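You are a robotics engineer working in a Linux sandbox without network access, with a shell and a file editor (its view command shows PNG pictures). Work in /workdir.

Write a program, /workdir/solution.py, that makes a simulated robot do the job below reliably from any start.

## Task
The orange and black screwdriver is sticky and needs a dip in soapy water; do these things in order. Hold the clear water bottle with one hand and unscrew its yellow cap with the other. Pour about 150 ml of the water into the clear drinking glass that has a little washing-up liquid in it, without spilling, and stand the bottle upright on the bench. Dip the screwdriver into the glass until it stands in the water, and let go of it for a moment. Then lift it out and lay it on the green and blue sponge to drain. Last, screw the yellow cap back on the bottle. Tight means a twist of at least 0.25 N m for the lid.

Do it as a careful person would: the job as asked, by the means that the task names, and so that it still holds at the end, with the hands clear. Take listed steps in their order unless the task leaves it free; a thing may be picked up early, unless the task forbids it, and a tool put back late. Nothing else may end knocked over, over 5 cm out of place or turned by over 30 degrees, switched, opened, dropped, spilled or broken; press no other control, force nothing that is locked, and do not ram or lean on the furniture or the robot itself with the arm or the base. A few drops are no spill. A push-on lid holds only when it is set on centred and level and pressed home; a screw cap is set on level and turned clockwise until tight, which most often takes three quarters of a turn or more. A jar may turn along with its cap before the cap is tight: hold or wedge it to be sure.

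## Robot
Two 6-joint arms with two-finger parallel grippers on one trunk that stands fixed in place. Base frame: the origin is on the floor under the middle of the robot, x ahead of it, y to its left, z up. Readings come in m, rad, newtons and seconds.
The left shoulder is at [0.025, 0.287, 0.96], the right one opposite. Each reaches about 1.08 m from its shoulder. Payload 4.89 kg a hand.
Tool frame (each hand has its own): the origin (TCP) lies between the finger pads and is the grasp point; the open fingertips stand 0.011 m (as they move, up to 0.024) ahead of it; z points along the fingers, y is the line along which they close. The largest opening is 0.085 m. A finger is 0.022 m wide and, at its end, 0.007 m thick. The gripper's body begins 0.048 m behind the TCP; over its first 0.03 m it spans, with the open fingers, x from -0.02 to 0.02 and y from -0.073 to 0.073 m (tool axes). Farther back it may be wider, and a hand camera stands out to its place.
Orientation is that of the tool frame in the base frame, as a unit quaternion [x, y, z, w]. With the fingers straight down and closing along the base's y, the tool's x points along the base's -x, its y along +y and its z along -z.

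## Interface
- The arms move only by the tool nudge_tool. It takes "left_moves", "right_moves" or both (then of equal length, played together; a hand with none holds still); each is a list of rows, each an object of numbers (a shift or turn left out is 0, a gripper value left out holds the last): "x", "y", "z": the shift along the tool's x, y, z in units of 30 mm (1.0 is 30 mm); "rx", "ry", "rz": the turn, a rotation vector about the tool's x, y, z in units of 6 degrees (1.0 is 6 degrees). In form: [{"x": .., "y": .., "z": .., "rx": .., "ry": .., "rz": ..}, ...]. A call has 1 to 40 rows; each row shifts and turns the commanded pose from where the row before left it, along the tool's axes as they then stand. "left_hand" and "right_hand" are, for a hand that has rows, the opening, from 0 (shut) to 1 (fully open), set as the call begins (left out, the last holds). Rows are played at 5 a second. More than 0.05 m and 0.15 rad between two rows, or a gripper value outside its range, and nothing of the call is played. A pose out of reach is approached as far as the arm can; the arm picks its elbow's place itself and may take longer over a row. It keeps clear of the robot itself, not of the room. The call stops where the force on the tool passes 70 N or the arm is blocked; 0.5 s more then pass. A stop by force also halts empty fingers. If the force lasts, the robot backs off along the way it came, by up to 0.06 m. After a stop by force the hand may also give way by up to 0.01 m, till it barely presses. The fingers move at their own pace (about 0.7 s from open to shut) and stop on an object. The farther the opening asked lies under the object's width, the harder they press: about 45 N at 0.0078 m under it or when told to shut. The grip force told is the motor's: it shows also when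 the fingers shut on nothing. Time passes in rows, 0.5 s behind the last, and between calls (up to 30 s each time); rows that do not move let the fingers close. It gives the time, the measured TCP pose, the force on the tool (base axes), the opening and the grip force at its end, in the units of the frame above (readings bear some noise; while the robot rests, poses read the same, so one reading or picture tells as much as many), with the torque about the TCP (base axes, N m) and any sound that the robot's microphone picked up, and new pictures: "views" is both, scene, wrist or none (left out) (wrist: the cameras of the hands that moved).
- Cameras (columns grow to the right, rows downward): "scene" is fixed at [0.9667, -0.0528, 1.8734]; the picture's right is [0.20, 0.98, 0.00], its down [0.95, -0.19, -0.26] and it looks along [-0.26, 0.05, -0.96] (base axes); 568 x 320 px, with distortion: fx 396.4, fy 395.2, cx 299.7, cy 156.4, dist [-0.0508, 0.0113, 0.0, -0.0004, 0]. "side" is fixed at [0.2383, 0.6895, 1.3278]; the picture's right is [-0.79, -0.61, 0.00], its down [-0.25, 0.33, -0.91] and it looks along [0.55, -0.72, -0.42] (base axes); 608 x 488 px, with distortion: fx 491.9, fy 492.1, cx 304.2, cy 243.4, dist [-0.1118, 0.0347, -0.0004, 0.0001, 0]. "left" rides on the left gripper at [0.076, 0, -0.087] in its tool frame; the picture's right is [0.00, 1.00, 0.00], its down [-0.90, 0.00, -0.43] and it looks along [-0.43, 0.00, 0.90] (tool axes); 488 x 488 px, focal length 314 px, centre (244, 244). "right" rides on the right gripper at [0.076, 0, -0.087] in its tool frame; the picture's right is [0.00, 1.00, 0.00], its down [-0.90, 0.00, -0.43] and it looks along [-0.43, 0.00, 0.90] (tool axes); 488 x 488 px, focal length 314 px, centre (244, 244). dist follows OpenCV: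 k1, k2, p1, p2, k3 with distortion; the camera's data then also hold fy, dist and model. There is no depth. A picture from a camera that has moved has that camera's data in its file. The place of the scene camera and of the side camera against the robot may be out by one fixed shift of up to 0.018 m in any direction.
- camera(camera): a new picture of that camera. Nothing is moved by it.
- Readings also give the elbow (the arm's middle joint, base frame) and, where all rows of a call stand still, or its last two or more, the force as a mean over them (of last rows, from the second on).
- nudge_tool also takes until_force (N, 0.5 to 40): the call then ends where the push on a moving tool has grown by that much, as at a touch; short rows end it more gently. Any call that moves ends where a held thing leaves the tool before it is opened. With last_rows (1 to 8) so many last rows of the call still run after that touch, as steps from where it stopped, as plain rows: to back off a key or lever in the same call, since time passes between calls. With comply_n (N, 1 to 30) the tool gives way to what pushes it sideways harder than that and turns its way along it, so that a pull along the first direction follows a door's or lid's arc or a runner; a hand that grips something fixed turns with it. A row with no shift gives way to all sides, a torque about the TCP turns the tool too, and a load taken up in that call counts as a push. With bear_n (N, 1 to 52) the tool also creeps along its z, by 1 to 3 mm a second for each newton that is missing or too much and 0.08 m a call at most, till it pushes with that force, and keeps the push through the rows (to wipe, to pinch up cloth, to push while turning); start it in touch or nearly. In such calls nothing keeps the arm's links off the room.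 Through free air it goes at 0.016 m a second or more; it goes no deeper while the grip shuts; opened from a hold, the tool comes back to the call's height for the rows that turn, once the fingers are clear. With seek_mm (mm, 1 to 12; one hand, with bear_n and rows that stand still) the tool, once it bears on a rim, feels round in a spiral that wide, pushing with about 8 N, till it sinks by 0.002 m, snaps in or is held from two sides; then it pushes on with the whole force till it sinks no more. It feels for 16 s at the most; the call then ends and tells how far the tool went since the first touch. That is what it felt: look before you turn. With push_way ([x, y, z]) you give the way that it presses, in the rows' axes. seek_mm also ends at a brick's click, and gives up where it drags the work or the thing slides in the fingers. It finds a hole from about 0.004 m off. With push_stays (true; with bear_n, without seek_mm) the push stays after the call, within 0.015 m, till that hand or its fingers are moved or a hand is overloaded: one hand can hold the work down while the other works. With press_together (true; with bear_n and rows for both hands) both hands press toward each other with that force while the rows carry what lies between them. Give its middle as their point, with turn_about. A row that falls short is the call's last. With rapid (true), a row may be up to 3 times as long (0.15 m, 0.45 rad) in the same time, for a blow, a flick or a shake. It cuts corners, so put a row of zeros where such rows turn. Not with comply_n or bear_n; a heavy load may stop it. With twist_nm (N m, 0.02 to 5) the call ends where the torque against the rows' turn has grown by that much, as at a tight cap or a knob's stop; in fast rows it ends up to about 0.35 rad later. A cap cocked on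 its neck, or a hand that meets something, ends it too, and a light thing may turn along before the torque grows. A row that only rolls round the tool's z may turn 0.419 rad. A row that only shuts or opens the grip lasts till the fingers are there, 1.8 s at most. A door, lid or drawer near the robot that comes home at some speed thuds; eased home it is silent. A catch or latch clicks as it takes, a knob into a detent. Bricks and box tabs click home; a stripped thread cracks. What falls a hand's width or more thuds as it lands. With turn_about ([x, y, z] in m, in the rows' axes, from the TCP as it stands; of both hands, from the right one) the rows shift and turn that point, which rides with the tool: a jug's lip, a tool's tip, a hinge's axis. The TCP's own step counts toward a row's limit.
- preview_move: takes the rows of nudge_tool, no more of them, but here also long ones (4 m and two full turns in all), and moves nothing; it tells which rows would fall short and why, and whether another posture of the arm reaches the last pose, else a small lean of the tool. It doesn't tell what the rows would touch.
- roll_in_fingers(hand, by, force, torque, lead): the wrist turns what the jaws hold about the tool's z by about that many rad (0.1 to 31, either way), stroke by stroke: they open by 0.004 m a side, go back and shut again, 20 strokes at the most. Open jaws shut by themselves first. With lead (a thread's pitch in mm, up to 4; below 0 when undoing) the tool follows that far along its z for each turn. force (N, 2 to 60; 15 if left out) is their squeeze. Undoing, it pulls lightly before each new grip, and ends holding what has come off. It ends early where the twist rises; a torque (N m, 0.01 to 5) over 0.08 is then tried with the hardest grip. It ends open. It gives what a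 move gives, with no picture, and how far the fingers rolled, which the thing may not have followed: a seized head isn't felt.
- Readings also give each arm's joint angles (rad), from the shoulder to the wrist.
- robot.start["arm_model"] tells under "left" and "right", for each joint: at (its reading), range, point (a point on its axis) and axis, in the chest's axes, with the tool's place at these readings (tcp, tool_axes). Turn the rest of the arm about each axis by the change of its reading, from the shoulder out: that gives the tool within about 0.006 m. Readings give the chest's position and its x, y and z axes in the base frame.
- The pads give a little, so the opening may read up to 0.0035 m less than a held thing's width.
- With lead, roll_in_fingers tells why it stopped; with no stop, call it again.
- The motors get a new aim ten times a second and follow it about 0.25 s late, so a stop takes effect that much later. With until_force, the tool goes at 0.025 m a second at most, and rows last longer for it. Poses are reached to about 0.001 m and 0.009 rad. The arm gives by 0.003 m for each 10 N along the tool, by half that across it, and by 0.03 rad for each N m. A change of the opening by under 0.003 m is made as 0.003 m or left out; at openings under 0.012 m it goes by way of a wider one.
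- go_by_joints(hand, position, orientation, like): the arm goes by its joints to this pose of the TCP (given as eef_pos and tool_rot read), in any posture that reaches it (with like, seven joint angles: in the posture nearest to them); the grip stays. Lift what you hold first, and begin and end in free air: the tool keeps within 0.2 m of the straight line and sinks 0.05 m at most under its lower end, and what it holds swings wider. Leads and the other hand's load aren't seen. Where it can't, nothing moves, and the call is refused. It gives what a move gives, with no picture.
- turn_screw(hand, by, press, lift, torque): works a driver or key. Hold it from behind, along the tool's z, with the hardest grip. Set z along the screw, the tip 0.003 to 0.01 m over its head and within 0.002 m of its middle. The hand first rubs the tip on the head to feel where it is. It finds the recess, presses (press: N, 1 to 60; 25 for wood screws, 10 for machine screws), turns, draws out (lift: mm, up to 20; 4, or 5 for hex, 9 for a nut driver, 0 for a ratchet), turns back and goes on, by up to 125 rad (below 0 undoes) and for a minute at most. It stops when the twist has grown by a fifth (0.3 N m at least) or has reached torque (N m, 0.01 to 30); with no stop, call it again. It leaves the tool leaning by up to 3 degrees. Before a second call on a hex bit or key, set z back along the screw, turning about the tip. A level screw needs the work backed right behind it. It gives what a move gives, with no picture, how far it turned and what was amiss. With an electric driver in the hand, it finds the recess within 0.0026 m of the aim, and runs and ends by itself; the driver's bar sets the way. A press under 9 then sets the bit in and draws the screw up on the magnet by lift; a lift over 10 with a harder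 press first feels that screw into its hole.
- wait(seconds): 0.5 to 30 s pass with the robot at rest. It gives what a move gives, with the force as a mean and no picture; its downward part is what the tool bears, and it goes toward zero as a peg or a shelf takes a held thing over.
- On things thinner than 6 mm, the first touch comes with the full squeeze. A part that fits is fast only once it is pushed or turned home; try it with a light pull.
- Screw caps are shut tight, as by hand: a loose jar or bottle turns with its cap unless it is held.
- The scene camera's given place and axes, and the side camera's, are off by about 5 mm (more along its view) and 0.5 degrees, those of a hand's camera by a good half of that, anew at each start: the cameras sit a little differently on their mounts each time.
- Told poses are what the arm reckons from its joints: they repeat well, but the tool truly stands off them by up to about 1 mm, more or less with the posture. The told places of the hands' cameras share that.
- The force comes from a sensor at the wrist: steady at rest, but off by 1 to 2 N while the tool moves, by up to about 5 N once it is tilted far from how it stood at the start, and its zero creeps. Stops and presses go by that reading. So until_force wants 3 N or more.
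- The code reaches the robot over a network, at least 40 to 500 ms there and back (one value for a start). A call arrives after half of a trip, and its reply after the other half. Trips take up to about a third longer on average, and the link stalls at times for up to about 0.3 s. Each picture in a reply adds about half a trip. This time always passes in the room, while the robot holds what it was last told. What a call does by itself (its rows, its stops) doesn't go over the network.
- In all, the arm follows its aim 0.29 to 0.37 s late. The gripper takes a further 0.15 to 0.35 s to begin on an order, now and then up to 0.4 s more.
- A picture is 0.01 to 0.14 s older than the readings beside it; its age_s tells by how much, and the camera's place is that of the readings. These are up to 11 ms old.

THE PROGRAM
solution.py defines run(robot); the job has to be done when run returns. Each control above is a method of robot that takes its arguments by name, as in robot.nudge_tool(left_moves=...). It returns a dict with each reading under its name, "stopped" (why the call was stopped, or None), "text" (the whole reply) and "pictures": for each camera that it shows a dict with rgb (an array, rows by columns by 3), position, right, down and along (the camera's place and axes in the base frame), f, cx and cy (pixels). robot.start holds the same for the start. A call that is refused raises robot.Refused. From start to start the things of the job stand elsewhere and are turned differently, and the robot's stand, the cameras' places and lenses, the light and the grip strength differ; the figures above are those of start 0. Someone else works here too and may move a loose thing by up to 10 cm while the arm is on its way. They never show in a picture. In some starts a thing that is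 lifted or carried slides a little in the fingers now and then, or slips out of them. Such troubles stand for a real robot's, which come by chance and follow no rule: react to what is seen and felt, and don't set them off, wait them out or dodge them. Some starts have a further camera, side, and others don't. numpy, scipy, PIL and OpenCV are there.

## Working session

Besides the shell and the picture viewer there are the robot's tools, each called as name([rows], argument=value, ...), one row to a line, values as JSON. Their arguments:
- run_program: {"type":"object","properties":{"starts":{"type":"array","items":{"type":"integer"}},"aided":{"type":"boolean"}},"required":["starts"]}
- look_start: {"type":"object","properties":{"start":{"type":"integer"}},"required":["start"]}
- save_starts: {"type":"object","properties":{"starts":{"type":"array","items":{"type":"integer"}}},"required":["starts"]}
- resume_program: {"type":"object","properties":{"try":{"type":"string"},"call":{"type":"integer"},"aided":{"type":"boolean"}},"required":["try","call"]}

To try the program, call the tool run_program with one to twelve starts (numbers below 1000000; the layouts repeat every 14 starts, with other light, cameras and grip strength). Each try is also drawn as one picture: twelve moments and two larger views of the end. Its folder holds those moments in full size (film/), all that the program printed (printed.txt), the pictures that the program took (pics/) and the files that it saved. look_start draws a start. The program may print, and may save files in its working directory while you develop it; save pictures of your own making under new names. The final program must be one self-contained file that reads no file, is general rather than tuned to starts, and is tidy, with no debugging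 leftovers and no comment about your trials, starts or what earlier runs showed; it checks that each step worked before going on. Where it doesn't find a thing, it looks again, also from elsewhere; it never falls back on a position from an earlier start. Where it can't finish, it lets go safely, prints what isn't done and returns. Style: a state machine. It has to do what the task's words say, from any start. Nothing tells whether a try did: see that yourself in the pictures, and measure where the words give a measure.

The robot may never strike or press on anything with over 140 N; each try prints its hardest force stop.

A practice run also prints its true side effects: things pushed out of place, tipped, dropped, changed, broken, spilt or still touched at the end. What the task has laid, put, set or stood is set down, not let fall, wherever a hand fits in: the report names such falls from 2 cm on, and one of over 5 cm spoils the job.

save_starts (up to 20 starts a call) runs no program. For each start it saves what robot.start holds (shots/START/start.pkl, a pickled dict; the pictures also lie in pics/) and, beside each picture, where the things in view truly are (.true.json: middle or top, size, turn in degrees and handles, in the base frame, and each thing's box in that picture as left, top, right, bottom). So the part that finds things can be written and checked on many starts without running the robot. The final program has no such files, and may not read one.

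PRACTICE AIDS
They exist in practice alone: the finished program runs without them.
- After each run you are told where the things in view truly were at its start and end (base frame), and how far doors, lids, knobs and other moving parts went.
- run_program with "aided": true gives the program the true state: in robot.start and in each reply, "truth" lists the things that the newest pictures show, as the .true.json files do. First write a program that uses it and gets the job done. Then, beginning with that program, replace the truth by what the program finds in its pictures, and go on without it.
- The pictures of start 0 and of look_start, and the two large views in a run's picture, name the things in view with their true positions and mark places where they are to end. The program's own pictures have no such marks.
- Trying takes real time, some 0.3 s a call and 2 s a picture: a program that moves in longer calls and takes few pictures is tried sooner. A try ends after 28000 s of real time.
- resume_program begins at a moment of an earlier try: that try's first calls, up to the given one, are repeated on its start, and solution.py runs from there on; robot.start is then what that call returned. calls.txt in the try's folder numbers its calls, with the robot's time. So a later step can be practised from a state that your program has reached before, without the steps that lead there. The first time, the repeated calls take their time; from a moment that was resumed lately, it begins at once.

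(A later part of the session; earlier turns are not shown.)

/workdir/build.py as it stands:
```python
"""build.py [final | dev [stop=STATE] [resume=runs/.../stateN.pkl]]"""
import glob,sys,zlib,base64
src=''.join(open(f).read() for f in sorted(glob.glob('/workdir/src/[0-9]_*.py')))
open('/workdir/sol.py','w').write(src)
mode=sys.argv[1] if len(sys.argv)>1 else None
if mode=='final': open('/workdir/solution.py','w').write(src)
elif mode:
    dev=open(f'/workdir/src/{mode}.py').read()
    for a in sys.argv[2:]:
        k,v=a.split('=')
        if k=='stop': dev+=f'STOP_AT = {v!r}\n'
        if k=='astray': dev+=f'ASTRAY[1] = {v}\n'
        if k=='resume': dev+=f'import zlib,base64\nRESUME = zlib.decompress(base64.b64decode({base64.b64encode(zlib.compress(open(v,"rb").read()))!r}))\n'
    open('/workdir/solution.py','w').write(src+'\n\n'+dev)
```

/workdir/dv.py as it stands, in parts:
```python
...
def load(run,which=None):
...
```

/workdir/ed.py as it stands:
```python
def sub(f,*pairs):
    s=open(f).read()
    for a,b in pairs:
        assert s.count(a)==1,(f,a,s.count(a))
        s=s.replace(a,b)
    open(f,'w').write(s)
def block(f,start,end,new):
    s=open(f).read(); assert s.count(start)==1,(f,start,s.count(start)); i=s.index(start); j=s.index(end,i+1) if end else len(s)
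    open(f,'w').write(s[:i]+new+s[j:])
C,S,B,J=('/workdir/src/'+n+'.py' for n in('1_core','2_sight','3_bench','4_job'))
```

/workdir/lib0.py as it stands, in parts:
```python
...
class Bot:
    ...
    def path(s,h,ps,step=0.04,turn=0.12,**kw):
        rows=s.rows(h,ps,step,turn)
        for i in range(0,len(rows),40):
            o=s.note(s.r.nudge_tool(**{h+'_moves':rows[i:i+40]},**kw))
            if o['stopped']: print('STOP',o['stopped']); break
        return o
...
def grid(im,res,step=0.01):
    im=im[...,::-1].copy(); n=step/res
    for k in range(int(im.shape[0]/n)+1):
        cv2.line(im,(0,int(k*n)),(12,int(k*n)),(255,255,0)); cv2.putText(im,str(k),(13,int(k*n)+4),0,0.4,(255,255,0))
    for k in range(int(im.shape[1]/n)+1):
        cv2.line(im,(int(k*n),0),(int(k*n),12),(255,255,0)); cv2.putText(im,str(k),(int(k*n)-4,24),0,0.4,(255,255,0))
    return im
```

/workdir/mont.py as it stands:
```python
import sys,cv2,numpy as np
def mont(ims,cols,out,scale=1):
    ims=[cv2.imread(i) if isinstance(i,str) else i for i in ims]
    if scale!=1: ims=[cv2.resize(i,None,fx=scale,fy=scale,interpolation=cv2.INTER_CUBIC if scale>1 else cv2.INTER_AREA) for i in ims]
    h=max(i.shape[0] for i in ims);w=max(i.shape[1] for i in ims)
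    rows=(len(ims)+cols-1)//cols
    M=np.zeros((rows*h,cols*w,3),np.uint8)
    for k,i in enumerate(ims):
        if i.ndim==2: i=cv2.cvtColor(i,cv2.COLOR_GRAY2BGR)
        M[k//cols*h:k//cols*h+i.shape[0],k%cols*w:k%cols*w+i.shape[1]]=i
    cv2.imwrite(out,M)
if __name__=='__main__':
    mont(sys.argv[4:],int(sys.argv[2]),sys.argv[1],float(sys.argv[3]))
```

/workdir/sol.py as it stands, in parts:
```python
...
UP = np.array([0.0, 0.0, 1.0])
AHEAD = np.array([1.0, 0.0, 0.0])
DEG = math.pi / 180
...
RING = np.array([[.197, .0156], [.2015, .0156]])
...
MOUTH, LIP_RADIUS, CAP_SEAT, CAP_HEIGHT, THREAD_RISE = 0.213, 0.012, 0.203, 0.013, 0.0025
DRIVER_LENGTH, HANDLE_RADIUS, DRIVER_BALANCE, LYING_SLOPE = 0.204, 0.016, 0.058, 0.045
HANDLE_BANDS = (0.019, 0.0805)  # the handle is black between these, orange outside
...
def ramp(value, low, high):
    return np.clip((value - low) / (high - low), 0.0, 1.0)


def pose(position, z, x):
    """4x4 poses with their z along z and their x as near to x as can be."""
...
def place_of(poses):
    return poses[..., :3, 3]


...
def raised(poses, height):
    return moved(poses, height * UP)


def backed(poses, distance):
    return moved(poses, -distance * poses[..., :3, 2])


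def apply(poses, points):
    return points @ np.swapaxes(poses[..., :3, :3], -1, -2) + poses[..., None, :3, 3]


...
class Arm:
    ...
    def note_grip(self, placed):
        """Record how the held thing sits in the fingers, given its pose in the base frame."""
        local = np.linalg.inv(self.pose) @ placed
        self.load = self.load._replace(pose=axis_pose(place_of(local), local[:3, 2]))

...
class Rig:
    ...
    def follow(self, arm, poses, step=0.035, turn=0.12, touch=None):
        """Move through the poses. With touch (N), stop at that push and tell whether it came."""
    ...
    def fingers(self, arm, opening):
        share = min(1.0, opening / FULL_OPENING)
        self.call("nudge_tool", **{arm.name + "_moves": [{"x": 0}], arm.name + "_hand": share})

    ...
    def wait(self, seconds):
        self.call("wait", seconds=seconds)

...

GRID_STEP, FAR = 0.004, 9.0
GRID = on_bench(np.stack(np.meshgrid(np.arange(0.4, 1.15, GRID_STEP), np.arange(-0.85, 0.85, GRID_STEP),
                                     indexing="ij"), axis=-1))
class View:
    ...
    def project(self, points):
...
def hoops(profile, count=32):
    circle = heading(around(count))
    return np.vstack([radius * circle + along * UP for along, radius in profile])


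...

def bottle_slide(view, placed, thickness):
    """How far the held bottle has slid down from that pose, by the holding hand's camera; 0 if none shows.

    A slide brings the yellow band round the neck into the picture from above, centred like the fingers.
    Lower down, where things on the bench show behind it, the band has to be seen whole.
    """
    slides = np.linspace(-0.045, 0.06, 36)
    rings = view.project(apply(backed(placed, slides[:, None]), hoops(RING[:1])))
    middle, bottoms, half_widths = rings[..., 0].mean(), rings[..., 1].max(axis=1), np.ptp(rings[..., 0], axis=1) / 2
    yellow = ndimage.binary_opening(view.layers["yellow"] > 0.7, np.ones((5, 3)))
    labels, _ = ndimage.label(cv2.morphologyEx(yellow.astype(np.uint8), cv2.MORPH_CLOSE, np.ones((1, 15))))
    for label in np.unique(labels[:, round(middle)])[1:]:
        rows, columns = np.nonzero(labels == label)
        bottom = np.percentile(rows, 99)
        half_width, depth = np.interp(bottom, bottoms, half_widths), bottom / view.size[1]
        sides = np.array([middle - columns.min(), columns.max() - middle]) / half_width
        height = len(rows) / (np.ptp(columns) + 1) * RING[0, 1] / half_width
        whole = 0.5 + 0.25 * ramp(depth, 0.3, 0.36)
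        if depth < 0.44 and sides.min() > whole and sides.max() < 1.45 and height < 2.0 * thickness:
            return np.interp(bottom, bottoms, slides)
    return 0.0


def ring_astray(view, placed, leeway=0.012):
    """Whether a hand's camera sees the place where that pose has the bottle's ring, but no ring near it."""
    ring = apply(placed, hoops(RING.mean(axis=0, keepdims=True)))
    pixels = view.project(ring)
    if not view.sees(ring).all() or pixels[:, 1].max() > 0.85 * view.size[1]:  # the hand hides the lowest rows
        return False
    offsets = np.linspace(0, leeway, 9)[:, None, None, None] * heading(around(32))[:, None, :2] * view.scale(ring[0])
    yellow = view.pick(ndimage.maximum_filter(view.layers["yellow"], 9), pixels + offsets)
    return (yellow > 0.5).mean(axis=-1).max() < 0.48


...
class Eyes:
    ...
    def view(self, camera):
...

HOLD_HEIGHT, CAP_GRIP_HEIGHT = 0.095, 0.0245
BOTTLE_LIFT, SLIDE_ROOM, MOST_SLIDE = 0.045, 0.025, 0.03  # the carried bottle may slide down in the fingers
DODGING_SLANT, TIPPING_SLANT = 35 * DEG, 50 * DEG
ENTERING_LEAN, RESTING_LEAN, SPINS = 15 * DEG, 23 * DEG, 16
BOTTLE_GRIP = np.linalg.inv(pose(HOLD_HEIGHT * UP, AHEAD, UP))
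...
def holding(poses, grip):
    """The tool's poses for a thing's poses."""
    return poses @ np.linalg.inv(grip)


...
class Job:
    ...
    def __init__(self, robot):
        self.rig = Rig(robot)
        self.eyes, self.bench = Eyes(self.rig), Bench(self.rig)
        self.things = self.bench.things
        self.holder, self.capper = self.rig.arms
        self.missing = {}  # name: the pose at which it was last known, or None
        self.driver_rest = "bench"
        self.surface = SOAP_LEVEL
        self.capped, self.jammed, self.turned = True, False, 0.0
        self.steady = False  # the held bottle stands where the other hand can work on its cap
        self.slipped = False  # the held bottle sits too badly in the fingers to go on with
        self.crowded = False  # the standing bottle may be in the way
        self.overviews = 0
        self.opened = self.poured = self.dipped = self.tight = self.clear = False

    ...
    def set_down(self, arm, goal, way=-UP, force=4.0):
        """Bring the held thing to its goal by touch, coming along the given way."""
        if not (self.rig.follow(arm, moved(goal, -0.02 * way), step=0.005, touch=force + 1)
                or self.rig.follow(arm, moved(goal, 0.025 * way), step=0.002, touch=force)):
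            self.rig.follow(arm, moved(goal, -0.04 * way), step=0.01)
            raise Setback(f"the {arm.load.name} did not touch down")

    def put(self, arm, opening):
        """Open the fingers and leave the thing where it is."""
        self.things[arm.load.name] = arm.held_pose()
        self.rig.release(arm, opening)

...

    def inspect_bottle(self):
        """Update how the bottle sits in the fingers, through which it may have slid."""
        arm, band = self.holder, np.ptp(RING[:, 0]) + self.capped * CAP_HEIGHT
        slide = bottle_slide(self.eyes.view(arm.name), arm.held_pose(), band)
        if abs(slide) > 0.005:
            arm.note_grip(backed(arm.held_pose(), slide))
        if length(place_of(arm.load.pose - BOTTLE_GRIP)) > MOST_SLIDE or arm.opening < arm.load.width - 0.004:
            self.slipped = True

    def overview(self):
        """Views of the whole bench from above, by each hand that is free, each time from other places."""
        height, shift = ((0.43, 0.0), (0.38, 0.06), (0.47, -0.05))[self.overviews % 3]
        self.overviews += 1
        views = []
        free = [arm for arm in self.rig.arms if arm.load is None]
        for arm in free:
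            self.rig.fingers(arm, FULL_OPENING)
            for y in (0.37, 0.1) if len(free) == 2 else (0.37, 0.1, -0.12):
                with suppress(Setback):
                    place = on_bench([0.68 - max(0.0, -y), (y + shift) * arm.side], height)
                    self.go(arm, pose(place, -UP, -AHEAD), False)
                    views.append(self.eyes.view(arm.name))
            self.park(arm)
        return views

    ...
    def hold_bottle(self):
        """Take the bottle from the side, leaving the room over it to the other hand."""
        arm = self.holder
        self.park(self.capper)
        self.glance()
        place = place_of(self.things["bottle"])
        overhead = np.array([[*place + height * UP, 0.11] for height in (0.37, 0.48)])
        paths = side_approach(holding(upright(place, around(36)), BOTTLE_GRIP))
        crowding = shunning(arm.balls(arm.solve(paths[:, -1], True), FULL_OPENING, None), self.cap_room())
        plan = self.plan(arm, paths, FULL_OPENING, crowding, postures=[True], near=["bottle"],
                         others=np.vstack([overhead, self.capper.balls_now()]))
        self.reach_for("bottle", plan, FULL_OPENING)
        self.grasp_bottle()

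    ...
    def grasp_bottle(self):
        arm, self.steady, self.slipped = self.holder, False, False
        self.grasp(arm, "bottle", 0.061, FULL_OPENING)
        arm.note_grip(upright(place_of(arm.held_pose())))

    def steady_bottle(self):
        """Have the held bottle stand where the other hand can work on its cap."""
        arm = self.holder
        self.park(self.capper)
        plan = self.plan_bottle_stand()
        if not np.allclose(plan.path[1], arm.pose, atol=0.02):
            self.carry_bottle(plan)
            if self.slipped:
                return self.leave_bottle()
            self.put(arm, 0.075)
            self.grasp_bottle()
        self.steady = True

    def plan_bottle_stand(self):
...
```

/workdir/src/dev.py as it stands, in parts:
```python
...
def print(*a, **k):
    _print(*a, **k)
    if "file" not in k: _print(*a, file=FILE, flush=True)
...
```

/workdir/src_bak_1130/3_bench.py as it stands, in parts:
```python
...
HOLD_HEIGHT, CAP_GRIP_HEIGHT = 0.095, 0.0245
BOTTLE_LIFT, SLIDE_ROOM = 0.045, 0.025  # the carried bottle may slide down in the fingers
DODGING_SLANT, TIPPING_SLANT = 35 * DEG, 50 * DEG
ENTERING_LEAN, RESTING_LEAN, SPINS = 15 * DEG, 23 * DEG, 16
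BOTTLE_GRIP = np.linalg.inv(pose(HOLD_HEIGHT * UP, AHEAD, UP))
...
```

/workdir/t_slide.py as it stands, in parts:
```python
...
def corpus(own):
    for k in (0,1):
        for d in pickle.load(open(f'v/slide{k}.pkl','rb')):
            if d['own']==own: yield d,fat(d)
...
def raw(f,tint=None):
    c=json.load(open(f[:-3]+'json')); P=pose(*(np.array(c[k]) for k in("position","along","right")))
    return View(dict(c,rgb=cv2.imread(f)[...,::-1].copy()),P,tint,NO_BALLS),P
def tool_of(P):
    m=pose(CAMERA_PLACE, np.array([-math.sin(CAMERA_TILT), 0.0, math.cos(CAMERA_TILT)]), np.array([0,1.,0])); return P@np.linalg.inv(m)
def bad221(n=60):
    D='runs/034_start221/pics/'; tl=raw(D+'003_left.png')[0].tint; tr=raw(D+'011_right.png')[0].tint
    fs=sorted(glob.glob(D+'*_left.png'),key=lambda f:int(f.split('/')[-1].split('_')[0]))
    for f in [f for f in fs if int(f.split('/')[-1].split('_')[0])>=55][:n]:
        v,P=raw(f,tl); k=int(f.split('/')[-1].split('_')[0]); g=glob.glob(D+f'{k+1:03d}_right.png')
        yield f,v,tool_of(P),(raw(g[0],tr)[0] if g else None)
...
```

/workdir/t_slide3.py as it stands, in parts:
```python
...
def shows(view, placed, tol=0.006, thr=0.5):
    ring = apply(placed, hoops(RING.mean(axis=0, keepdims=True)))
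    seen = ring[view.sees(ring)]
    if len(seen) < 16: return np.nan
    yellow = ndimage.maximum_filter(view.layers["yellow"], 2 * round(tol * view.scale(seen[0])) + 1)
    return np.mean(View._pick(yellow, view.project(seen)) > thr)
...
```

```bash
cd /workdir && cat t_slide.py | head -40; echo ----; cat t_fake2.py | head -30; grep -n "class Eyes" -A32 src/2_sight.py | sed -n 1,34p
```

```text
from corpus import *
import zlib,json
def fat(d):
    v=copy.copy(d['view']); v.layers={'yellow':np.frombuffer(zlib.decompress(v.layers),np.uint8).reshape(488,488)/np.float32(255)}
    v.screen=np.frombuffer(zlib.decompress(v.screen),np.float16).reshape(488,488).astype(np.float32); return v
def corpus(own):
    for k in (0,1):
        for d in pickle.load(open(f'v/slide{k}.pkl','rb')):
            if d['own']==own: yield d,fat(d)
MOUNT=pose(CAMERA_PLACE, np.array([-math.sin(CAMERA_TILT), 0.0, math.cos(CAMERA_TILT)]), -AHEAD)
def raw(f,tint=None):
    c=json.load(open(f[:-3]+'json')); P=pose(*(np.array(c[k]) for k in("position","along","right")))
    return View(dict(c,rgb=cv2.imread(f)[...,::-1].copy()),P,tint,NO_BALLS),P
def tool_of(P):
    m=pose(CAMERA_PLACE, np.array([-math.sin(CAMERA_TILT), 0.0, math.cos(CAMERA_TILT)]), np.array([0,1.,0])); return P@np.linalg.inv(m)
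def bad221(n=60):
    D='runs/034_start221/pics/'; tl=raw(D+'003_left.png')[0].tint; tr=raw(D+'011_right.png')[0].tint
    fs=sorted(glob.glob(D+'*_left.png'),key=lambda f:int(f.split('/')[-1].split('_')[0]))
    for f in [f for f in fs if int(f.split('/')[-1].split('_')[0])>=55][:n]:
        v,P=raw(f,tl); k=int(f.split('/')[-1].split('_')[0]); g=glob.glob(D+f'{k+1:03d}_right.png')
        yield f,v,tool_of(P),(raw(g[0],tr)[0] if g else None)
def true_slide(d):
    if d['true'] is None: return None
    N=d['tool']@d['grip']; return float((place_of(N)+0.1065*N[:3,2]-d['true'])@N[:3,2])
----
"""dry run with the bottle slipping at the n-th inspection"""
import t_fake,sol,sys
from sol import *
del t_fake.J.inspect_bottle
for st in range(int(sys.argv[1]),14,2):
    for n in ((st*3)%7+1,(st*5)%9+8):
        c=[0]
        def slide(*a):
            c[0]+=1; return 0.044 if c[0]==n else 0.0
        sol.bottle_slide=slide
        print('n',n,end=' '); t_fake.one(st,0,False)
458:class Eyes:
459-    """Takes the pictures, and keeps each camera's tint and its true pose on what carries it."""
460-
461-    def __init__(self, rig):
462-        self.rig = rig
463-        self.tints, self.mounts = {}, {}
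464-
465-    def view(self, camera):
466-        picture = self.rig.picture(camera)
467-        carrier = next((arm.pose for arm in self.rig.arms if arm.name == camera), np.eye(4))
468-        told = pose(*(np.array(picture[name]) for name in ("position", "along", "right")))
469-        mount = self.mounts.setdefault(camera, np.linalg.inv(carrier) @ told)
470-        screens = np.vstack([arm.balls(arm.joints, arm.opening, None) for arm in self.rig.arms])
471-        view = View(dict(picture, name=camera), carrier @ mount, self.tints.get(camera), screens)
472-        self.tints[camera] = view.tint
473-        return view
474-
475-    def correct(self, camera, views, shift):
476-        """Note, also in the views that it took, that the camera sits off by this shift on its carrier."""
477-        for view in views:
478-            view.place = view.place + shift @ self.mounts[camera][:3, :3] @ view.axes
479-        self.mounts[camera] = moved(self.mounts[camera], shift)
480-
481-    def calibrate(self, camera, views):
482-        """Find a hand camera's place from its open fingers, which alone stay dark in all its views."""
483-        views = [view for view in views if view.camera["name"] == camera]
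484-        if views:
485-            picture = dict(views[0].camera, rgb=np.max([view.camera["rgb"] for view in views], axis=0))
486-            backlit = View(picture, self.mounts[camera], self.tints[camera], NO_BALLS)
487-            fingers = fit([backlit], finger_marks, np.eye(4), shifts(*np.eye(3)), (0.008, 0.004, 0.002, 0.001))
488-            if fingers.quality > 0.5:
489-                return self.correct(camera, views, -place_of(fingers.pose))
490-        raise Setback(f"the {camera} camera does not show its fingers")
```

```bash
cd /workdir && python3 - <<'EOF'
from ed import *
block(S,'def bottle_slide(','def ring_astray(','''def bottle_slipped(gripped, slide, swing):
    """The pose of the bottle when it has swung away from the hand and slid down between the fingers."""
    axis = np.multiply.outer(np.sin(swing), AHEAD) + np.multiply.outer(np.cos(swing), UP)
    return gripped @ pose(np.multiply.outer(HOLD_HEIGHT - slide, UP) - HOLD_HEIGHT * axis, axis, AHEAD)


def bottle_slip(view, gripped, thickness, rim_rows=25):
    """The slide and swing of the bottle since it was gripped, by the holding hand's camera; None if none shows.

    A slip brings the yellow band round the neck into the picture from above, centred like the fingers.
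    Lower down, where things on the bench show behind it, the band has to be seen whole. Its lower rim
    tells by its row and its width where the neck is.
    """
    slides, swings = (grid.ravel() for grid in np.meshgrid(np.arange(0, 0.06, 0.001), np.arange(-24, 25, 2) * DEG))
    rings = view.project(apply(bottle_slipped(gripped, slides, swings), hoops(RING, 48)))
    middle, bottoms = rings[..., 0].mean(), rings[..., 1].max(axis=1)
    on_rim = rings[..., 1] > np.maximum(bottoms - rim_rows, 0)[:, None]
    half_widths = (np.abs(rings[..., 0] - middle) * on_rim).max(axis=1)
    yellow = ndimage.binary_opening(view.layers["yellow"] > 0.7, np.ones((5, 3)))
    labels, _ = ndimage.label(cv2.morphologyEx(yellow.astype(np.uint8), cv2.MORPH_CLOSE, np.ones((1, 15))))
    for label in np.unique(labels[:, round(middle)])[1:]:
        rows, columns = np.nonzero(labels == label)
        bottom = np.percentile(rows, 99)
        depth, rim = bottom / view.size[1], columns[rows > bottom - rim_rows]
        best = np.argmin((bottoms - bottom) ** 2 + (half_widths - np.ptp(rim) / 2) ** 2 + (swings / (4 * DEG)) ** 2)
        unswung = np.interp(bottom, bottoms[swings == 0], np.ptp(rings[swings == 0, :, 0], axis=1) / 2)
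        sides = np.array([middle - columns.min(), columns.max() - middle])
        height = len(rows) / (np.ptp(columns) + 1) * RING[0, 1] / max(unswung, half_widths[best])
        whole = sides.min() > unswung * (0.5 + 0.25 * ramp(depth, 0.3, 0.36))
        if depth < 0.44 and whole and sides.max() < 1.45 * max(unswung, half_widths[best]) and height < 2 * thickness:
            return slides[best], swings[best]
    return None


''')
sub(S,('GRID_STEP, FAR = 0.004, 9.0\n','GRID_STEP, FAR = 0.004, 9.0\n'))
sub(B,('HOLD_HEIGHT, CAP_GRIP_HEIGHT = 0.095, 0.0245\n',''),
 ('# the carried bottle may slide down in the fingers\n','# the carried bottle may slide down in the fingers\nMOST_SWING, HAND_DIP = 6 * DEG, 8 * DEG  # and swing in them; the wrist can dip only so far to right it\n'))
sub(C,('DRIVER_LENGTH, HANDLE_RADIUS,','HOLD_HEIGHT, CAP_GRIP_HEIGHT = 0.095, 0.0245\nDRIVER_LENGTH, HANDLE_RADIUS,'))
block(J,'    def inspect_bottle(self):','    def overview(self):','''    def inspect_bottle(self):
        """Update how the bottle sits in the fingers, where it may have slid and swung."""
        arm, band = self.holder, np.ptp(RING[:, 0]) + self.capped * CAP_HEIGHT
        gripped = arm.pose @ BOTTLE_GRIP
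        slide, swing = bottle_slip(self.eyes.view(arm.name), gripped, band) or (0.0, 0.0)
        if slide > 0.005:
            arm.note_grip(bottle_slipped(gripped, slide, min(swing, HAND_DIP)))
        if slide > MOST_SLIDE or abs(swing) > MOST_SWING or arm.opening < arm.load.width - 0.004:
            self.slipped = True

''')
EOF
python3 build.py && cat > t_swing.py <<'EOF'
from t_slide import *
import collections,time
n=0; hits=collections.defaultdict(list); miss=collections.Counter(); t0=time.time()
band=lambda c: np.ptp(RING[:,0])+c*CAP_HEIGHT
for d,v in corpus(True):
    n+=1; G=d['tool']@BOTTLE_GRIP; r=bottle_slip(v,G,band(d['capped']))
    ts=None if d['true'] is None else float((place_of(G)+0.1065*G[:3,2]-d['true'])@G[:3,2])
    if r: hits[d['run']].append((round(r[0]*1000),round(r[1]/DEG),ts and round(ts*1000)))
    elif ts and ts>0.01: miss[d['run']]+=1
print(n,round((time.time()-t0)/n,3),'missed',dict(miss))
for k,h in hits.items(): print(k,len(h),h[:14])
print('221',[(lambda r:r and (round(r[0]*1000),round(r[1]/DEG)))(bottle_slip(v,T@BOTTLE_GRIP,band(0))) for f,v,T,w in bad221(12)])
D='runs/039_start500509/pics/'; tl=raw(D+'003_left.png')[0].tint
for f in [D+'031_left.png',D+'033_left.png']+glob.glob('runs/04[12]*/pics/03[3-9]_left.png'):
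    v,P=raw(f,tl); r=bottle_slip(v,tool_of(P)@BOTTLE_GRIP,band(1)); print(f,r and (round(r[0]*1000),round(r[1]/DEG)))
EOF
python3 t_swing.py
```

```text
1236 0.019 missed {}
021_start120 15 [(14, -2, 16), (21, 0, 21), (21, 0, 22), (21, 0, 21), (21, 0, 21), (21, 0, 21), (21, 0, 21), (28, -6, 27), (28, -6, 27), (28, -6, 27), (28, -6, 27), (28, -6, 27), (28, -4, 27), (27, -4, 28)]
028_start170 18 [(24, 6, 26), (24, 6, 26), (24, 6, 26), (24, 6, 26), (24, 6, 26), (24, 6, 27), (24, 6, 26), (24, 6, 26), (24, 6, 26), (24, 6, 26), (24, 6, 27), (24, 6, 26), (24, 6, 26), (24, 6, 26)]
020_start109 14 [(23, 8, 24), (20, 10, 23), (21, 10, 23), (21, 10, 23), (20, 10, 23), (20, 10, 24), (20, 10, 24), (27, 4, 26), (27, 4, 27), (27, 4, 26), (27, 4, 26), (27, 4, 27), (27, 4, 26), (27, 6, 25)]
021_start127 1 [(19, 0, 23)]
025_start149 1 [(2, 0, 1)]
027_start151 14 [(19, 10, 25), (25, 4, 26), (25, 4, 27), (26, 2, 27), (26, 2, 27), (26, 2, 27), (26, 2, 27), (26, 2, 28), (26, 2, 27), (26, 2, 28), (25, 4, 27), (25, 4, 27), (17, 16, 26), (24, 6, 26)]
027_start161 18 [(18, -8, 23), (18, -8, 24), (18, 16, 27), (18, 16, 26), (20, 14, 26), (19, 14, 26), (19, 14, 26), (19, 14, 26), (19, 14, 27), (19, 14, 26), (19, 14, 27), (18, 16, 26), (18, 16, 26), (18, 16, 27)]
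221 [(46, -4), (47, 2), (47, 2), (47, 2), (47, 2), (47, 2), (47, 2), (47, 2), (47, 2), (47, 2), (47, 2), (47, 2)]
runs/039_start500509/pics/031_left.png (7, -24)
runs/039_start500509/pics/033_left.png (7, -24)
runs/041_start500509/pics/038_left.png (22, -18)
runs/042_start500509/pics/036_left.png (22, -18)
runs/042_start500509/pics/035_left.png (22, -18)
```

```bash
cd /workdir && cat > t_swing2.py <<'EOF'
from t_slide import *
from mont import mont
want={'027_start161':(0,3),'028_start170':(0,),'020_start109':(1,8),'027_start151':(0,12),'021_start120':(8,)}; seen={}; ims=[]
for d,v in corpus(True):
    if d['run'] in want:
        G=d['tool']@BOTTLE_GRIP; r=bottle_slip(v,G,np.ptp(RING[:,0])+d['capped']*CAP_HEIGHT)
        if not r: continue
        k=seen[d['run']]=seen.get(d['run'],-1)+1
        if k in want[d['run']]:
            im=cv2.imread(d['file'])[:150,100:400].copy(); y=(v.layers['yellow'][:150,100:400]*255).astype(np.uint8)
            ts=float((place_of(G)+0.1065*G[:3,2]-d['true'])@G[:3,2])
            for p in v.project(apply(backed(G,ts),hoops(RING,48))): cv2.circle(im,(int(p[0]-100),int(p[1])),1,(255,0,0),-1)
            cv2.putText(im,f"{d['run'][-3:]} {r[0]*1000:.0f} {r[1]/DEG:.0f}",(2,145),0,0.5,(0,0,255),2)
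            ims.append(np.vstack([im,cv2.cvtColor(y,cv2.COLOR_GRAY2BGR)]))
mont(ims,4,'v/x.png',1.1)
EOF
python3 t_swing2.py
```

```text
(no output)
```

View /workdir/v/x.png

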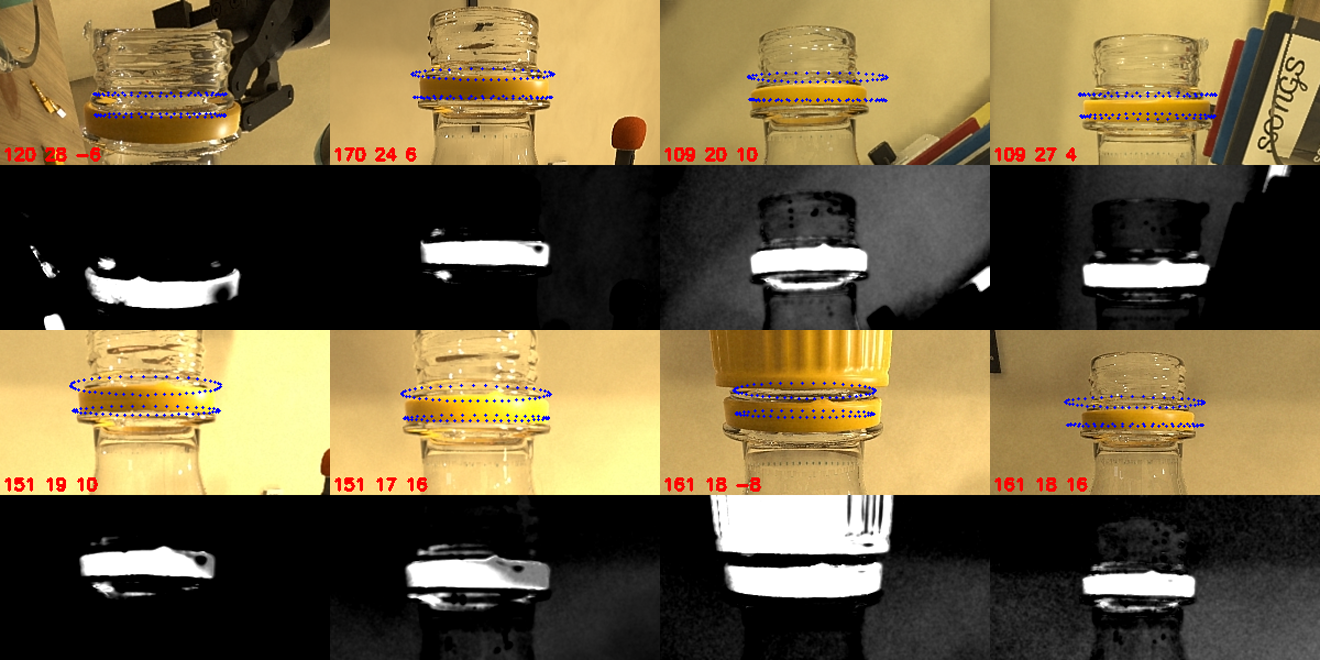

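```bash
cd /workdir && python3 - <<'EOF'
from ed import *
block(S,'def bottle_slip(','def ring_astray(','''def bottle_slip(view, gripped, thickness, rim_rows=25):
    """The slide and swing of the bottle since it was gripped, by the holding hand's camera; 0 if none shows.

    A slip brings the yellow band round the neck into the picture from above, centred like the fingers.
    Lower down, where things on the bench show behind it, the band has to be seen whole. Its lower rim
    tells by its row and its width where the neck is.
    """
    slides, swings = (grid.ravel() for grid in np.meshgrid(np.arange(0, 0.06, 0.001), np.arange(-30, 31, 2) * DEG))
    rings = view.project(apply(bottle_slipped(gripped, slides, swings), hoops(RING, 48)))
    middle, bottoms, straight = rings[..., 0].mean(), rings[..., 1].max(axis=1), swings == 0
    on_rim = rings[..., 1] > np.maximum(bottoms - rim_rows, 0)[:, None]
    half_widths = (np.abs(rings[..., 0] - middle) * on_rim).max(axis=1)
    yellow = ndimage.binary_opening(view.layers["yellow"] > 0.7, np.ones((5, 3)))
    labels, _ = ndimage.label(cv2.morphologyEx(yellow.astype(np.uint8), cv2.MORPH_CLOSE, np.ones((1, 15))))
    for label in np.unique(labels[:, round(middle)])[1:]:
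        rows, columns = np.nonzero(labels == label)
        bottom = np.percentile(rows, 99)
        depth, rim = bottom / view.size[1], columns[rows > bottom - rim_rows]
        best = np.argmin((bottoms - bottom) ** 2 + (half_widths - np.ptp(rim) / 2) ** 2 + (swings / (4 * DEG)) ** 2)
        usual = np.interp(bottom, bottoms[straight], np.ptp(rings[straight, :, 0], axis=1) / 2)
        widest = max(usual, half_widths[best])
        sides = np.array([middle - columns.min(), columns.max() - middle])
        height = len(rows) / (np.ptp(columns) + 1) * RING[0, 1] / widest
        whole = sides.min() > usual * (0.5 + 0.25 * ramp(depth, 0.3, 0.36))
        if depth < 0.44 and whole and sides.max() < 1.45 * widest and height < 2.0 * thickness:
            return slides[best], swings[best]
    return 0.0, 0.0


''')
block(B,'BOTTLE_LIFT, SLIDE_ROOM, MOST_SLIDE','DODGING_SLANT,','''BOTTLE_LIFT, SLIDE_ROOM = 0.045, 0.025  # the carried bottle may slide down in the fingers
WRIST_DIP = 8 * DEG  # the wrist can dip this far, to right a bottle that has swung, and stay clear of the bench
''')
block(J,'    def inspect_bottle(self):','    def overview(self):','''    def inspect_bottle(self):
        """See whether the bottle has slid or swung in the fingers, and how it then sits."""
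        arm, band = self.holder, np.ptp(RING[:, 0]) + self.capped * CAP_HEIGHT
        gripped = arm.pose @ BOTTLE_GRIP
        slide, swing = bottle_slip(self.eyes.view(arm.name), gripped, band)
        if slide > 0.008 or abs(swing) > 7 * DEG:
            arm.note_grip(bottle_slipped(gripped, slide, min(swing, WRIST_DIP)))
            self.slipped = True
        if arm.opening < arm.load.width - 0.004:
            self.slipped = True

''')
sub(J,('''            self.put(arm, 0.075)
            self.grasp_bottle()
''','''            self.put(arm, 0.075)
            self.rig.wait(2.0)
            self.grasp_bottle()
'''),
('''        arm = self.holder
        self.set_down(arm, holding(standing, arm.load.pose), force=5.0)
''','''        arm = self.holder
        goal = holding(standing, arm.load.pose)
        if self.slipped:
            self.rig.follow(arm, raised(goal, BOTTLE_LIFT), step=0.01, turn=0.06)
        self.set_down(arm, goal, force=5.0)
'''),
("# the held bottle sits too badly in the fingers to go on with","# the held bottle has moved in the fingers and is to be taken anew"))
sub('t_fake2.py',('return 0.044 if c[0]==n else 0.0','return ((0.044,0.0),(0.01,-0.45),(0.02,0.3))[(st+n)%3] if c[0]==n else (0.0,0.0)'),('sol.bottle_slide=','sol.bottle_slip='))
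sub('t_swing.py',('    if r: hits','    r=r if r[0]>0.008 or abs(r[1])>7*DEG else None\n    if r: hits'),('h[:14]','h[:4]'))
EOF
python3 build.py && python3 t_swing.py && cat > t_swing3.py <<'EOF'
from t_slide import *
import os
n=0
for D in sorted(glob.glob('runs/029_*/pics/')+glob.glob('runs/03[45789]_*/pics/'))[int(sys.argv[1])::2]:
    if '034_start221' in D: continue
    hits=[]; tints={}
    for f in sorted(glob.glob(D+'*_left.png')+glob.glob(D+'*_right.png'),key=lambda f:int(os.path.basename(f).split('_')[0])):
        cam=f.split('_')[-1]
        if os.path.basename(f).startswith('000'): continue
        if cam not in tints: tints[cam]=raw(f)[0].tint
        c=json.load(open(f[:-3]+'json')); T=tool_of(pose(*(np.array(c[k]) for k in("position","along","right"))))
        if abs(T[2,2])>0.06 or T[2,3]>0.925: continue
        v,P=raw(f,tints[cam]); n+=1
        for capped in (0,1):
            r=bottle_slip(v,T@BOTTLE_GRIP,np.ptp(RING[:,0])+capped*CAP_HEIGHT)
            if r[0]>0.008 or abs(r[1])>7*DEG: hits.append((os.path.basename(f)[:3],capped,round(r[0]*1000),round(r[1]/DEG))); break
    if hits: print(D,len(hits),hits[:5])
print(n)
EOF
(python3 t_swing3.py 0 & python3 t_swing3.py 1; wait)
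```

```text
1236 0.021 missed {}
021_start120 15 [(14, -2, 16), (21, 0, 21), (21, 0, 22), (21, 0, 21)]
028_start170 18 [(24, 6, 26), (24, 6, 26), (24, 6, 26), (24, 6, 26)]
020_start109 14 [(23, 8, 24), (20, 10, 23), (21, 10, 23), (21, 10, 23)]
021_start127 1 [(19, 0, 23)]
027_start151 14 [(17, 12, 25), (25, 4, 26), (25, 4, 27), (26, 2, 27)]
027_start161 18 [(18, -8, 23), (18, -8, 24), (18, 16, 27), (18, 16, 26)]
221 [(46, -4), (47, 2), (47, 2), (47, 2), (47, 2), (47, 2), (47, 2), (47, 2), (47, 2), (47, 2), (47, 2), (47, 2)]
runs/039_start500509/pics/031_left.png (7, -24)
runs/039_start500509/pics/033_left.png (7, -24)
runs/041_start500509/pics/038_left.png (22, -18)
runs/042_start500509/pics/036_left.png (22, -18)
runs/042_start500509/pics/035_left.png (22, -18)
runs/034_start219/pics/ 12 [('071', 0, 25, 28), ('077', 0, 28, 24), ('084', 0, 45, -6), ('091', 0, 45, -6), ('098', 0, 45, -6)]
587
runs/039_start500509/pics/ 2 [('031', 0, 7, -24), ('033', 0, 7, -24)]
602
```

```bash
cd /workdir && D=runs/034_start219/pics; ls $D/*.png | xargs -n1 basename | sed -n 14,34p | tr '\n' ' '; python3 mont.py v/x.png 4 0.65 $(ls $D/06[0-9]_*t.png | tail -1) $D/071_*t.png $D/077_*t.png $D/084_*t.png
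```

```text
033_left.png 043_right.png 046_right.png 051_scene.png 060_right.png 061_scene.png 065_left.png 070_right.png 071_left.png 077_left.png 078_right.png 084_left.png 085_right.png 091_left.png 092_right.png 098_left.png 099_right.png 105_left.png 106_right.png 112_left.png 113_right.png 
```

View /workdir/v/x.png

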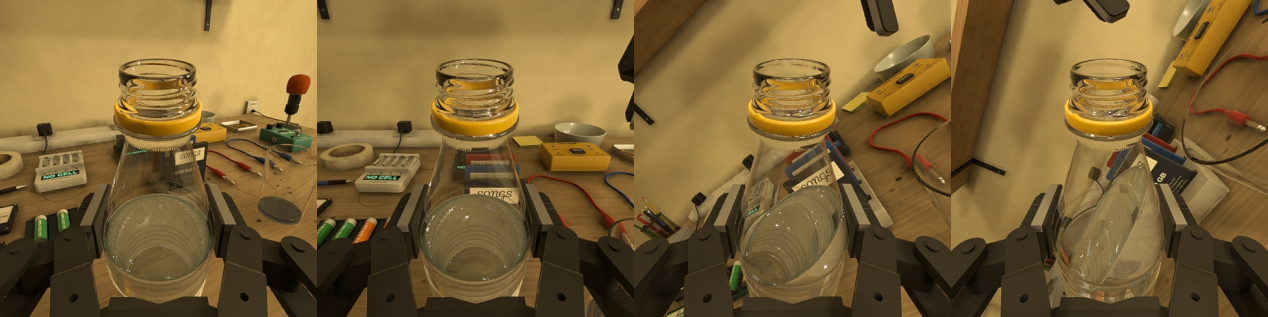

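```bash
cd /workdir && python3 - <<'EOF'
from ed import *
sub(S,('''    for label in np.unique(labels[:, round(middle)])[1:]:
        rows, columns = np.nonzero(labels == label)
''','''    patches = [np.nonzero(labels == label) for label in np.unique(labels[:, round(middle)])[1:]]
    for rows, columns in sorted(patches, key=lambda patch: -len(patch[0])):
'''))
EOF
python3 build.py && python3 t_swing.py | cut -c1-110 && (python3 t_swing3.py 0 & python3 t_swing3.py 1; wait); (timeout 500 python3 t_fake2.py 0 > v/f0.txt 2>&1 & timeout 500 python3 t_fake2.py 1 > v/f1.txt 2>&1; wait); cat v/f0.txt v/f1.txt | cut -c1-150 | head -50
```

```text
1236 0.02 missed {}
021_start120 15 [(14, -2, 16), (21, 0, 21), (21, 0, 22), (21, 0, 21)]
028_start170 18 [(24, 6, 26), (24, 6, 26), (24, 6, 26), (24, 6, 26)]
020_start109 14 [(23, 8, 24), (20, 10, 23), (21, 10, 23), (21, 10, 23)]
021_start127 1 [(19, 0, 23)]
027_start151 14 [(17, 12, 25), (25, 4, 26), (25, 4, 27), (26, 2, 27)]
027_start161 18 [(18, -8, 23), (18, -8, 24), (18, 16, 27), (18, 16, 26)]
221 [(46, -4), (47, 2), (47, 2), (47, 2), (47, 2), (47, 2), (47, 2), (47, 2), (47, 2), (47, 2), (47, 2), (47, 
runs/039_start500509/pics/031_left.png (7, -24)
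runs/039_start500509/pics/033_left.png (7, -24)
runs/041_start500509/pics/038_left.png (22, -18)
runs/042_start500509/pics/036_left.png (22, -18)
runs/042_start500509/pics/035_left.png (22, -18)
runs/034_start219/pics/ 12 [('071', 0, 47, -4), ('077', 0, 28, 24), ('084', 0, 45, -6), ('091', 0, 45, -6), ('098', 0, 45, -6)]
587
runs/039_start500509/pics/ 2 [('031', 0, 7, -24), ('033', 0, 7, -24)]
602
n 1 0  OK t348 cpu9 HOLD0.6 HOLD0.3 UNSC0.1 PUT_0.5 POUR2.1 POUR0.2 [gl rP b0- 0.2+0.2] DIP0.1 [sp lP b25+ 0.8+0.5] HOLD0.6 TAKE0.0 SCRE0.1 
    STEADY_BOTTLE   setback: the bottle slipped as it was lifted
n 8 0  OK t406 cpu9 HOLD0.6 UNSC0.1 PUT_0.5 POUR2.1 POUR0.2 HOLD0.3 POUR2.8 POUR2.4 [gl rP b0- 0.2+0.2] DIP0.1 [sp lP b25+ 0.8+0.5] HOLD0.6 TAKE0.0 SC
    POUR   setback: the bottle has slipped in the fingers
n 7 2  OK t389 cpu11 HOLD0.7 UNSC0.4 PUT_0.4 POUR1.5 POUR0.1 HOLD0.3 POUR1.7 POUR0.2 [gl rP b0- 0.2+0.2] DIP0.5 [sp rP b25- 0.4+0.3] HOLD0.7 TAKE0.1 S
    POUR   setback: the bottle has slipped in the fingers
n 9 2  OK t389 cpu12 HOLD0.7 UNSC0.4 PUT_0.4 POUR1.5 POUR0.1 HOLD0.3 POUR1.7 POUR0.2 [gl rP b0- 0.2+0.2] DIP0.5 [sp rP b25- 0.4+0.3] HOLD0.7 TAKE0.1 S
    POUR   setback: the bottle has slipped in the fingers
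n 6 4  OK t396 cpu10 HOLD0.7 UNSC0.1 PUT_0.4 POUR1.9 POUR0.8 HOLD0.3 POUR1.9 POUR0.9 [gl rP b0+ 0.3+0.1] DIP0.4 [sp lP b0+ 0.7+0.3] HOLD0.9 TAKE0.2 SC
    POUR   setback: the bottle has slipped in the fingers
n 10 4  OK t406 cpu10 HOLD0.7 UNSC0.1 PUT_0.4 POUR1.9 POUR0.8 HOLD0.3 POUR2.2 POUR0.1 [gl rP b0+ 0.3+0.1] DIP0.4 [sp lP b0+ 0.7+0.3] HOLD0.9 TAKE0.2 S
    POUR   setback: the bottle has slipped in the fingers
n 5 6  OK t398 cpu11 HOLD0.7 UNSC0.1 PUT_0.4 POUR1.7 POUR0.4 HOLD0.3 POUR2.2 POUR0.1 [gl rP b0+ 0.2+0.1] DIP0.5 [sp lP b0+ 0.3+0.3] HOLD0.7 TAKE0.1 SC
    POUR   setback: the bottle has slipped in the fingers
n 11 6  OK t330 cpu10 HOLD0.7 UNSC0.1 PUT_0.4 POUR1.7 POUR0.4 [gl rP b0+ 0.2+0.1] DIP0.5 [sp lP b0+ 0.3+0.3] HOLD0.7 TAKE0.1 SCRE0.1
n 4 8  OK t398 cpu10 HOLD0.6 UNSC0.2 PUT_0.3 POUR2.1 POUR0.4 HOLD0.3 POUR2.7 POUR0.4 [gl rP b-25- 1.5+1.8] DIP0.4 [sp lP b25+ 1.0+2.5] HOLD0.7 TAKE0.1
    POUR   setback: the bottle has slipped in the fingers
n 12 8  OK t329 cpu9 HOLD0.6 UNSC0.2 PUT_0.3 POUR2.1 POUR0.4 [gl rP b-25- 1.5+1.8] DIP0.4 [sp lP b25+ 1.0+2.5] HOLD0.7 TAKE0.1 SCRE0.1
n 3 10  OK t343 cpu11 HOLD0.7 UNSC0.1 PUT_0.5 POUR1.6 HOLD0.3 POUR1.6 POUR0.2 [gl rP b0+ 0.3+0.1] DIP0.4 [sp rP b0- 0.3+0.3] HOLD0.5 TAKE0.0 SCRE0.1 
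    POUR   setback: the bottle slipped as it was lifted
n 13 10  OK t320 cpu11 HOLD0.7 UNSC0.1 PUT_0.5 POUR1.6 POUR0.2 [gl rP b0+ 0.3+0.1] DIP0.4 [sp rP b0- 0.3+0.3] HOLD0.5 TAKE0.0 SCRE0.1
n 2 12  OK t369 cpu10 HOLD0.6 HOLD0.3 UNSC0.1 PUT_0.2 POUR1.7 POUR0.7 [gl rP b0+ 0.5+0.2] DIP0.4 [sp lP b0+ 0.6+0.4] HOLD0.7 TAKE0.1 SCRE0.1
n 14 12  OK t353 cpu10 HOLD0.6 UNSC0.1 PUT_0.2 POUR1.7 POUR0.7 [gl rP b0+ 0.5+0.2] DIP0.4 [sp lP b0+ 0.6+0.4] HOLD0.7 TAKE0.1 SCRE0.1
n 4 1  OK t361 cpu12 HOLD1.7 UNSC0.1 PUT_0.5 POUR1.6 POUR0.4 HOLD0.3 POUR2.2 POUR0.7 [gl rP b0+ 0.3+0.1] DIP0.5 [sp rP b25+ 0.4+0.6] HOLD0.3 TAKE0.1 S
    POUR   setback: the bottle has slipped in the fingers
n 13 1  OK t319 cpu11 HOLD1.7 UNSC0.1 PUT_0.5 POUR1.6 POUR0.4 [gl rP b0+ 0.3+0.1] DIP0.5 [sp rP b25+ 0.4+0.6] HOLD0.3 TAKE0.1 SCRE0.5
n 3 3  OK t380 cpu11 HOLD0.6 UNSC0.1 PUT_0.3 POUR2.1 POUR0.8 HOLD0.3 POUR2.4 POUR0.1 [gl rP b0+ 0.3+0.1] DIP0.4 [sp lP b0+ 0.6+0.3] HOLD0.7 TAKE0.1 SC
    POUR   setback: the bottle has slipped in the fingers
n 14 3  OK t327 cpu10 HOLD0.6 UNSC0.1 PUT_0.3 POUR2.1 POUR0.8 [gl rP b0+ 0.3+0.1] DIP0.4 [sp lP b0+ 0.6+0.3] HOLD0.7 TAKE0.1 SCRE0.1
n 2 5  OK t342 cpu9 HOLD0.6 HOLD0.3 UNSC0.1 PUT_0.4 POUR2.2 POUR0.2 [gl rP b0+ 0.3+0.1] DIP0.3 [sp lP b25+ 1.1+0.4] HOLD0.6 TAKE0.1 SCRE0.1
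n 15 5  OK t326 cpu8 HOLD0.6 UNSC0.1 PUT_0.4 POUR2.2 POUR0.2 [gl rP b0+ 0.3+0.1] DIP0.3 [sp lP b25+ 1.1+0.4] HOLD0.6 TAKE0.1 SCRE0.1
n 1 7  OK t359 cpu11 HOLD0.6 HOLD0.3 UNSC0.1 PUT_0.3 POUR1.9 POUR0.8 [gl rP b0+ 0.3+0.1] DIP0.4 [sp lP b0+ 0.6+0.3] HOLD0.7 TAKE0.1 SCRE0.1 
    STEADY_BOTTLE   setback: the bottle slipped as it was lifted
n 16 7  OK t337 cpu10 HOLD0.6 UNSC0.1 PUT_0.3 POUR1.9 POUR0.8 [gl rP b0+ 0.3+0.1] DIP0.4 [sp lP b0+ 0.6+0.3] HOLD0.7 TAKE0.1 SCRE0.1
n 7 9  OK t392 cpu10 HOLD0.6 UNSC0.1 PUT_0.4 POUR1.9 POUR0.6 HOLD0.3 POUR1.9 POUR0.9 [gl rP b0- 0.2+0.3] DIP0.1 [sp lP b25+ 0.8+0.4] HOLD0.6 TAKE0.0 S
    POUR   setback: the left hand fell short (out of reach)
n 8 9  OK t405 cpu11 HOLD0.6 UNSC0.1 PUT_0.4 POUR1.9 POUR0.6 HOLD0.3 POUR2.1 POUR0.1 [gl rP b0- 0.2+0.3] DIP0.1 [sp lP b25+ 0.8+0.4] HOLD0.6 TAKE0.0 S
    POUR   setback: the bottle has slipped in the fingers
n 6 11  OK t392 cpu10 HOLD0.6 UNSC0.2 PUT_0.5 POUR1.9 POUR0.8 HOLD0.3 POUR2.2 POUR0.1 [gl rP b0+ 0.3+0.1] DIP0.5 [sp lP b25+ 0.4+0.2] HOLD0.7 TAKE0.1 
    POUR   setback: the bottle has slipped in the fingers
n 9 11  OK t392 cpu10 HOLD0.6 UNSC0.2 PUT_0.5 POUR1.9 POUR0.8 HOLD0.3 POUR2.2 POUR0.1 [gl rP b0+ 0.3+0.1] DIP0.5 [sp lP b25+ 0.4+0.2] HOLD0.7 TAKE0.1 
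    POUR   setback: the bottle has slipped in the fingers
n 5 13  OK t381 cpu11 HOLD0.6 UNSC0.1 PUT_0.3 POUR1.6 POUR0.2 HOLD0.3 POUR2.0 POUR0.1 [gl rP b0- 0.3+0.1] DIP0.5 [sp rP b25- 0.4+0.3] HOLD0.3 TAKE0.2 
    POUR   setback: the bottle has slipped in the fingers
n 10 13  OK t397 cpu11 HOLD0.6 UNSC0.1 PUT_0.3 POUR1.6 POUR0.2 HOLD0.4 POUR2.0 POUR0.1 [gl rP b0- 0.3+0.1] DIP0.5 [sp rP b25- 0.4+0.3] HOLD0.3 TAKE0.2
    POUR   setback: the bottle has slipped in the fingers
```

```bash
cd /workdir; python3 build.py dev && python3 -m py_compile solution.py
```

```text
(no output)
```

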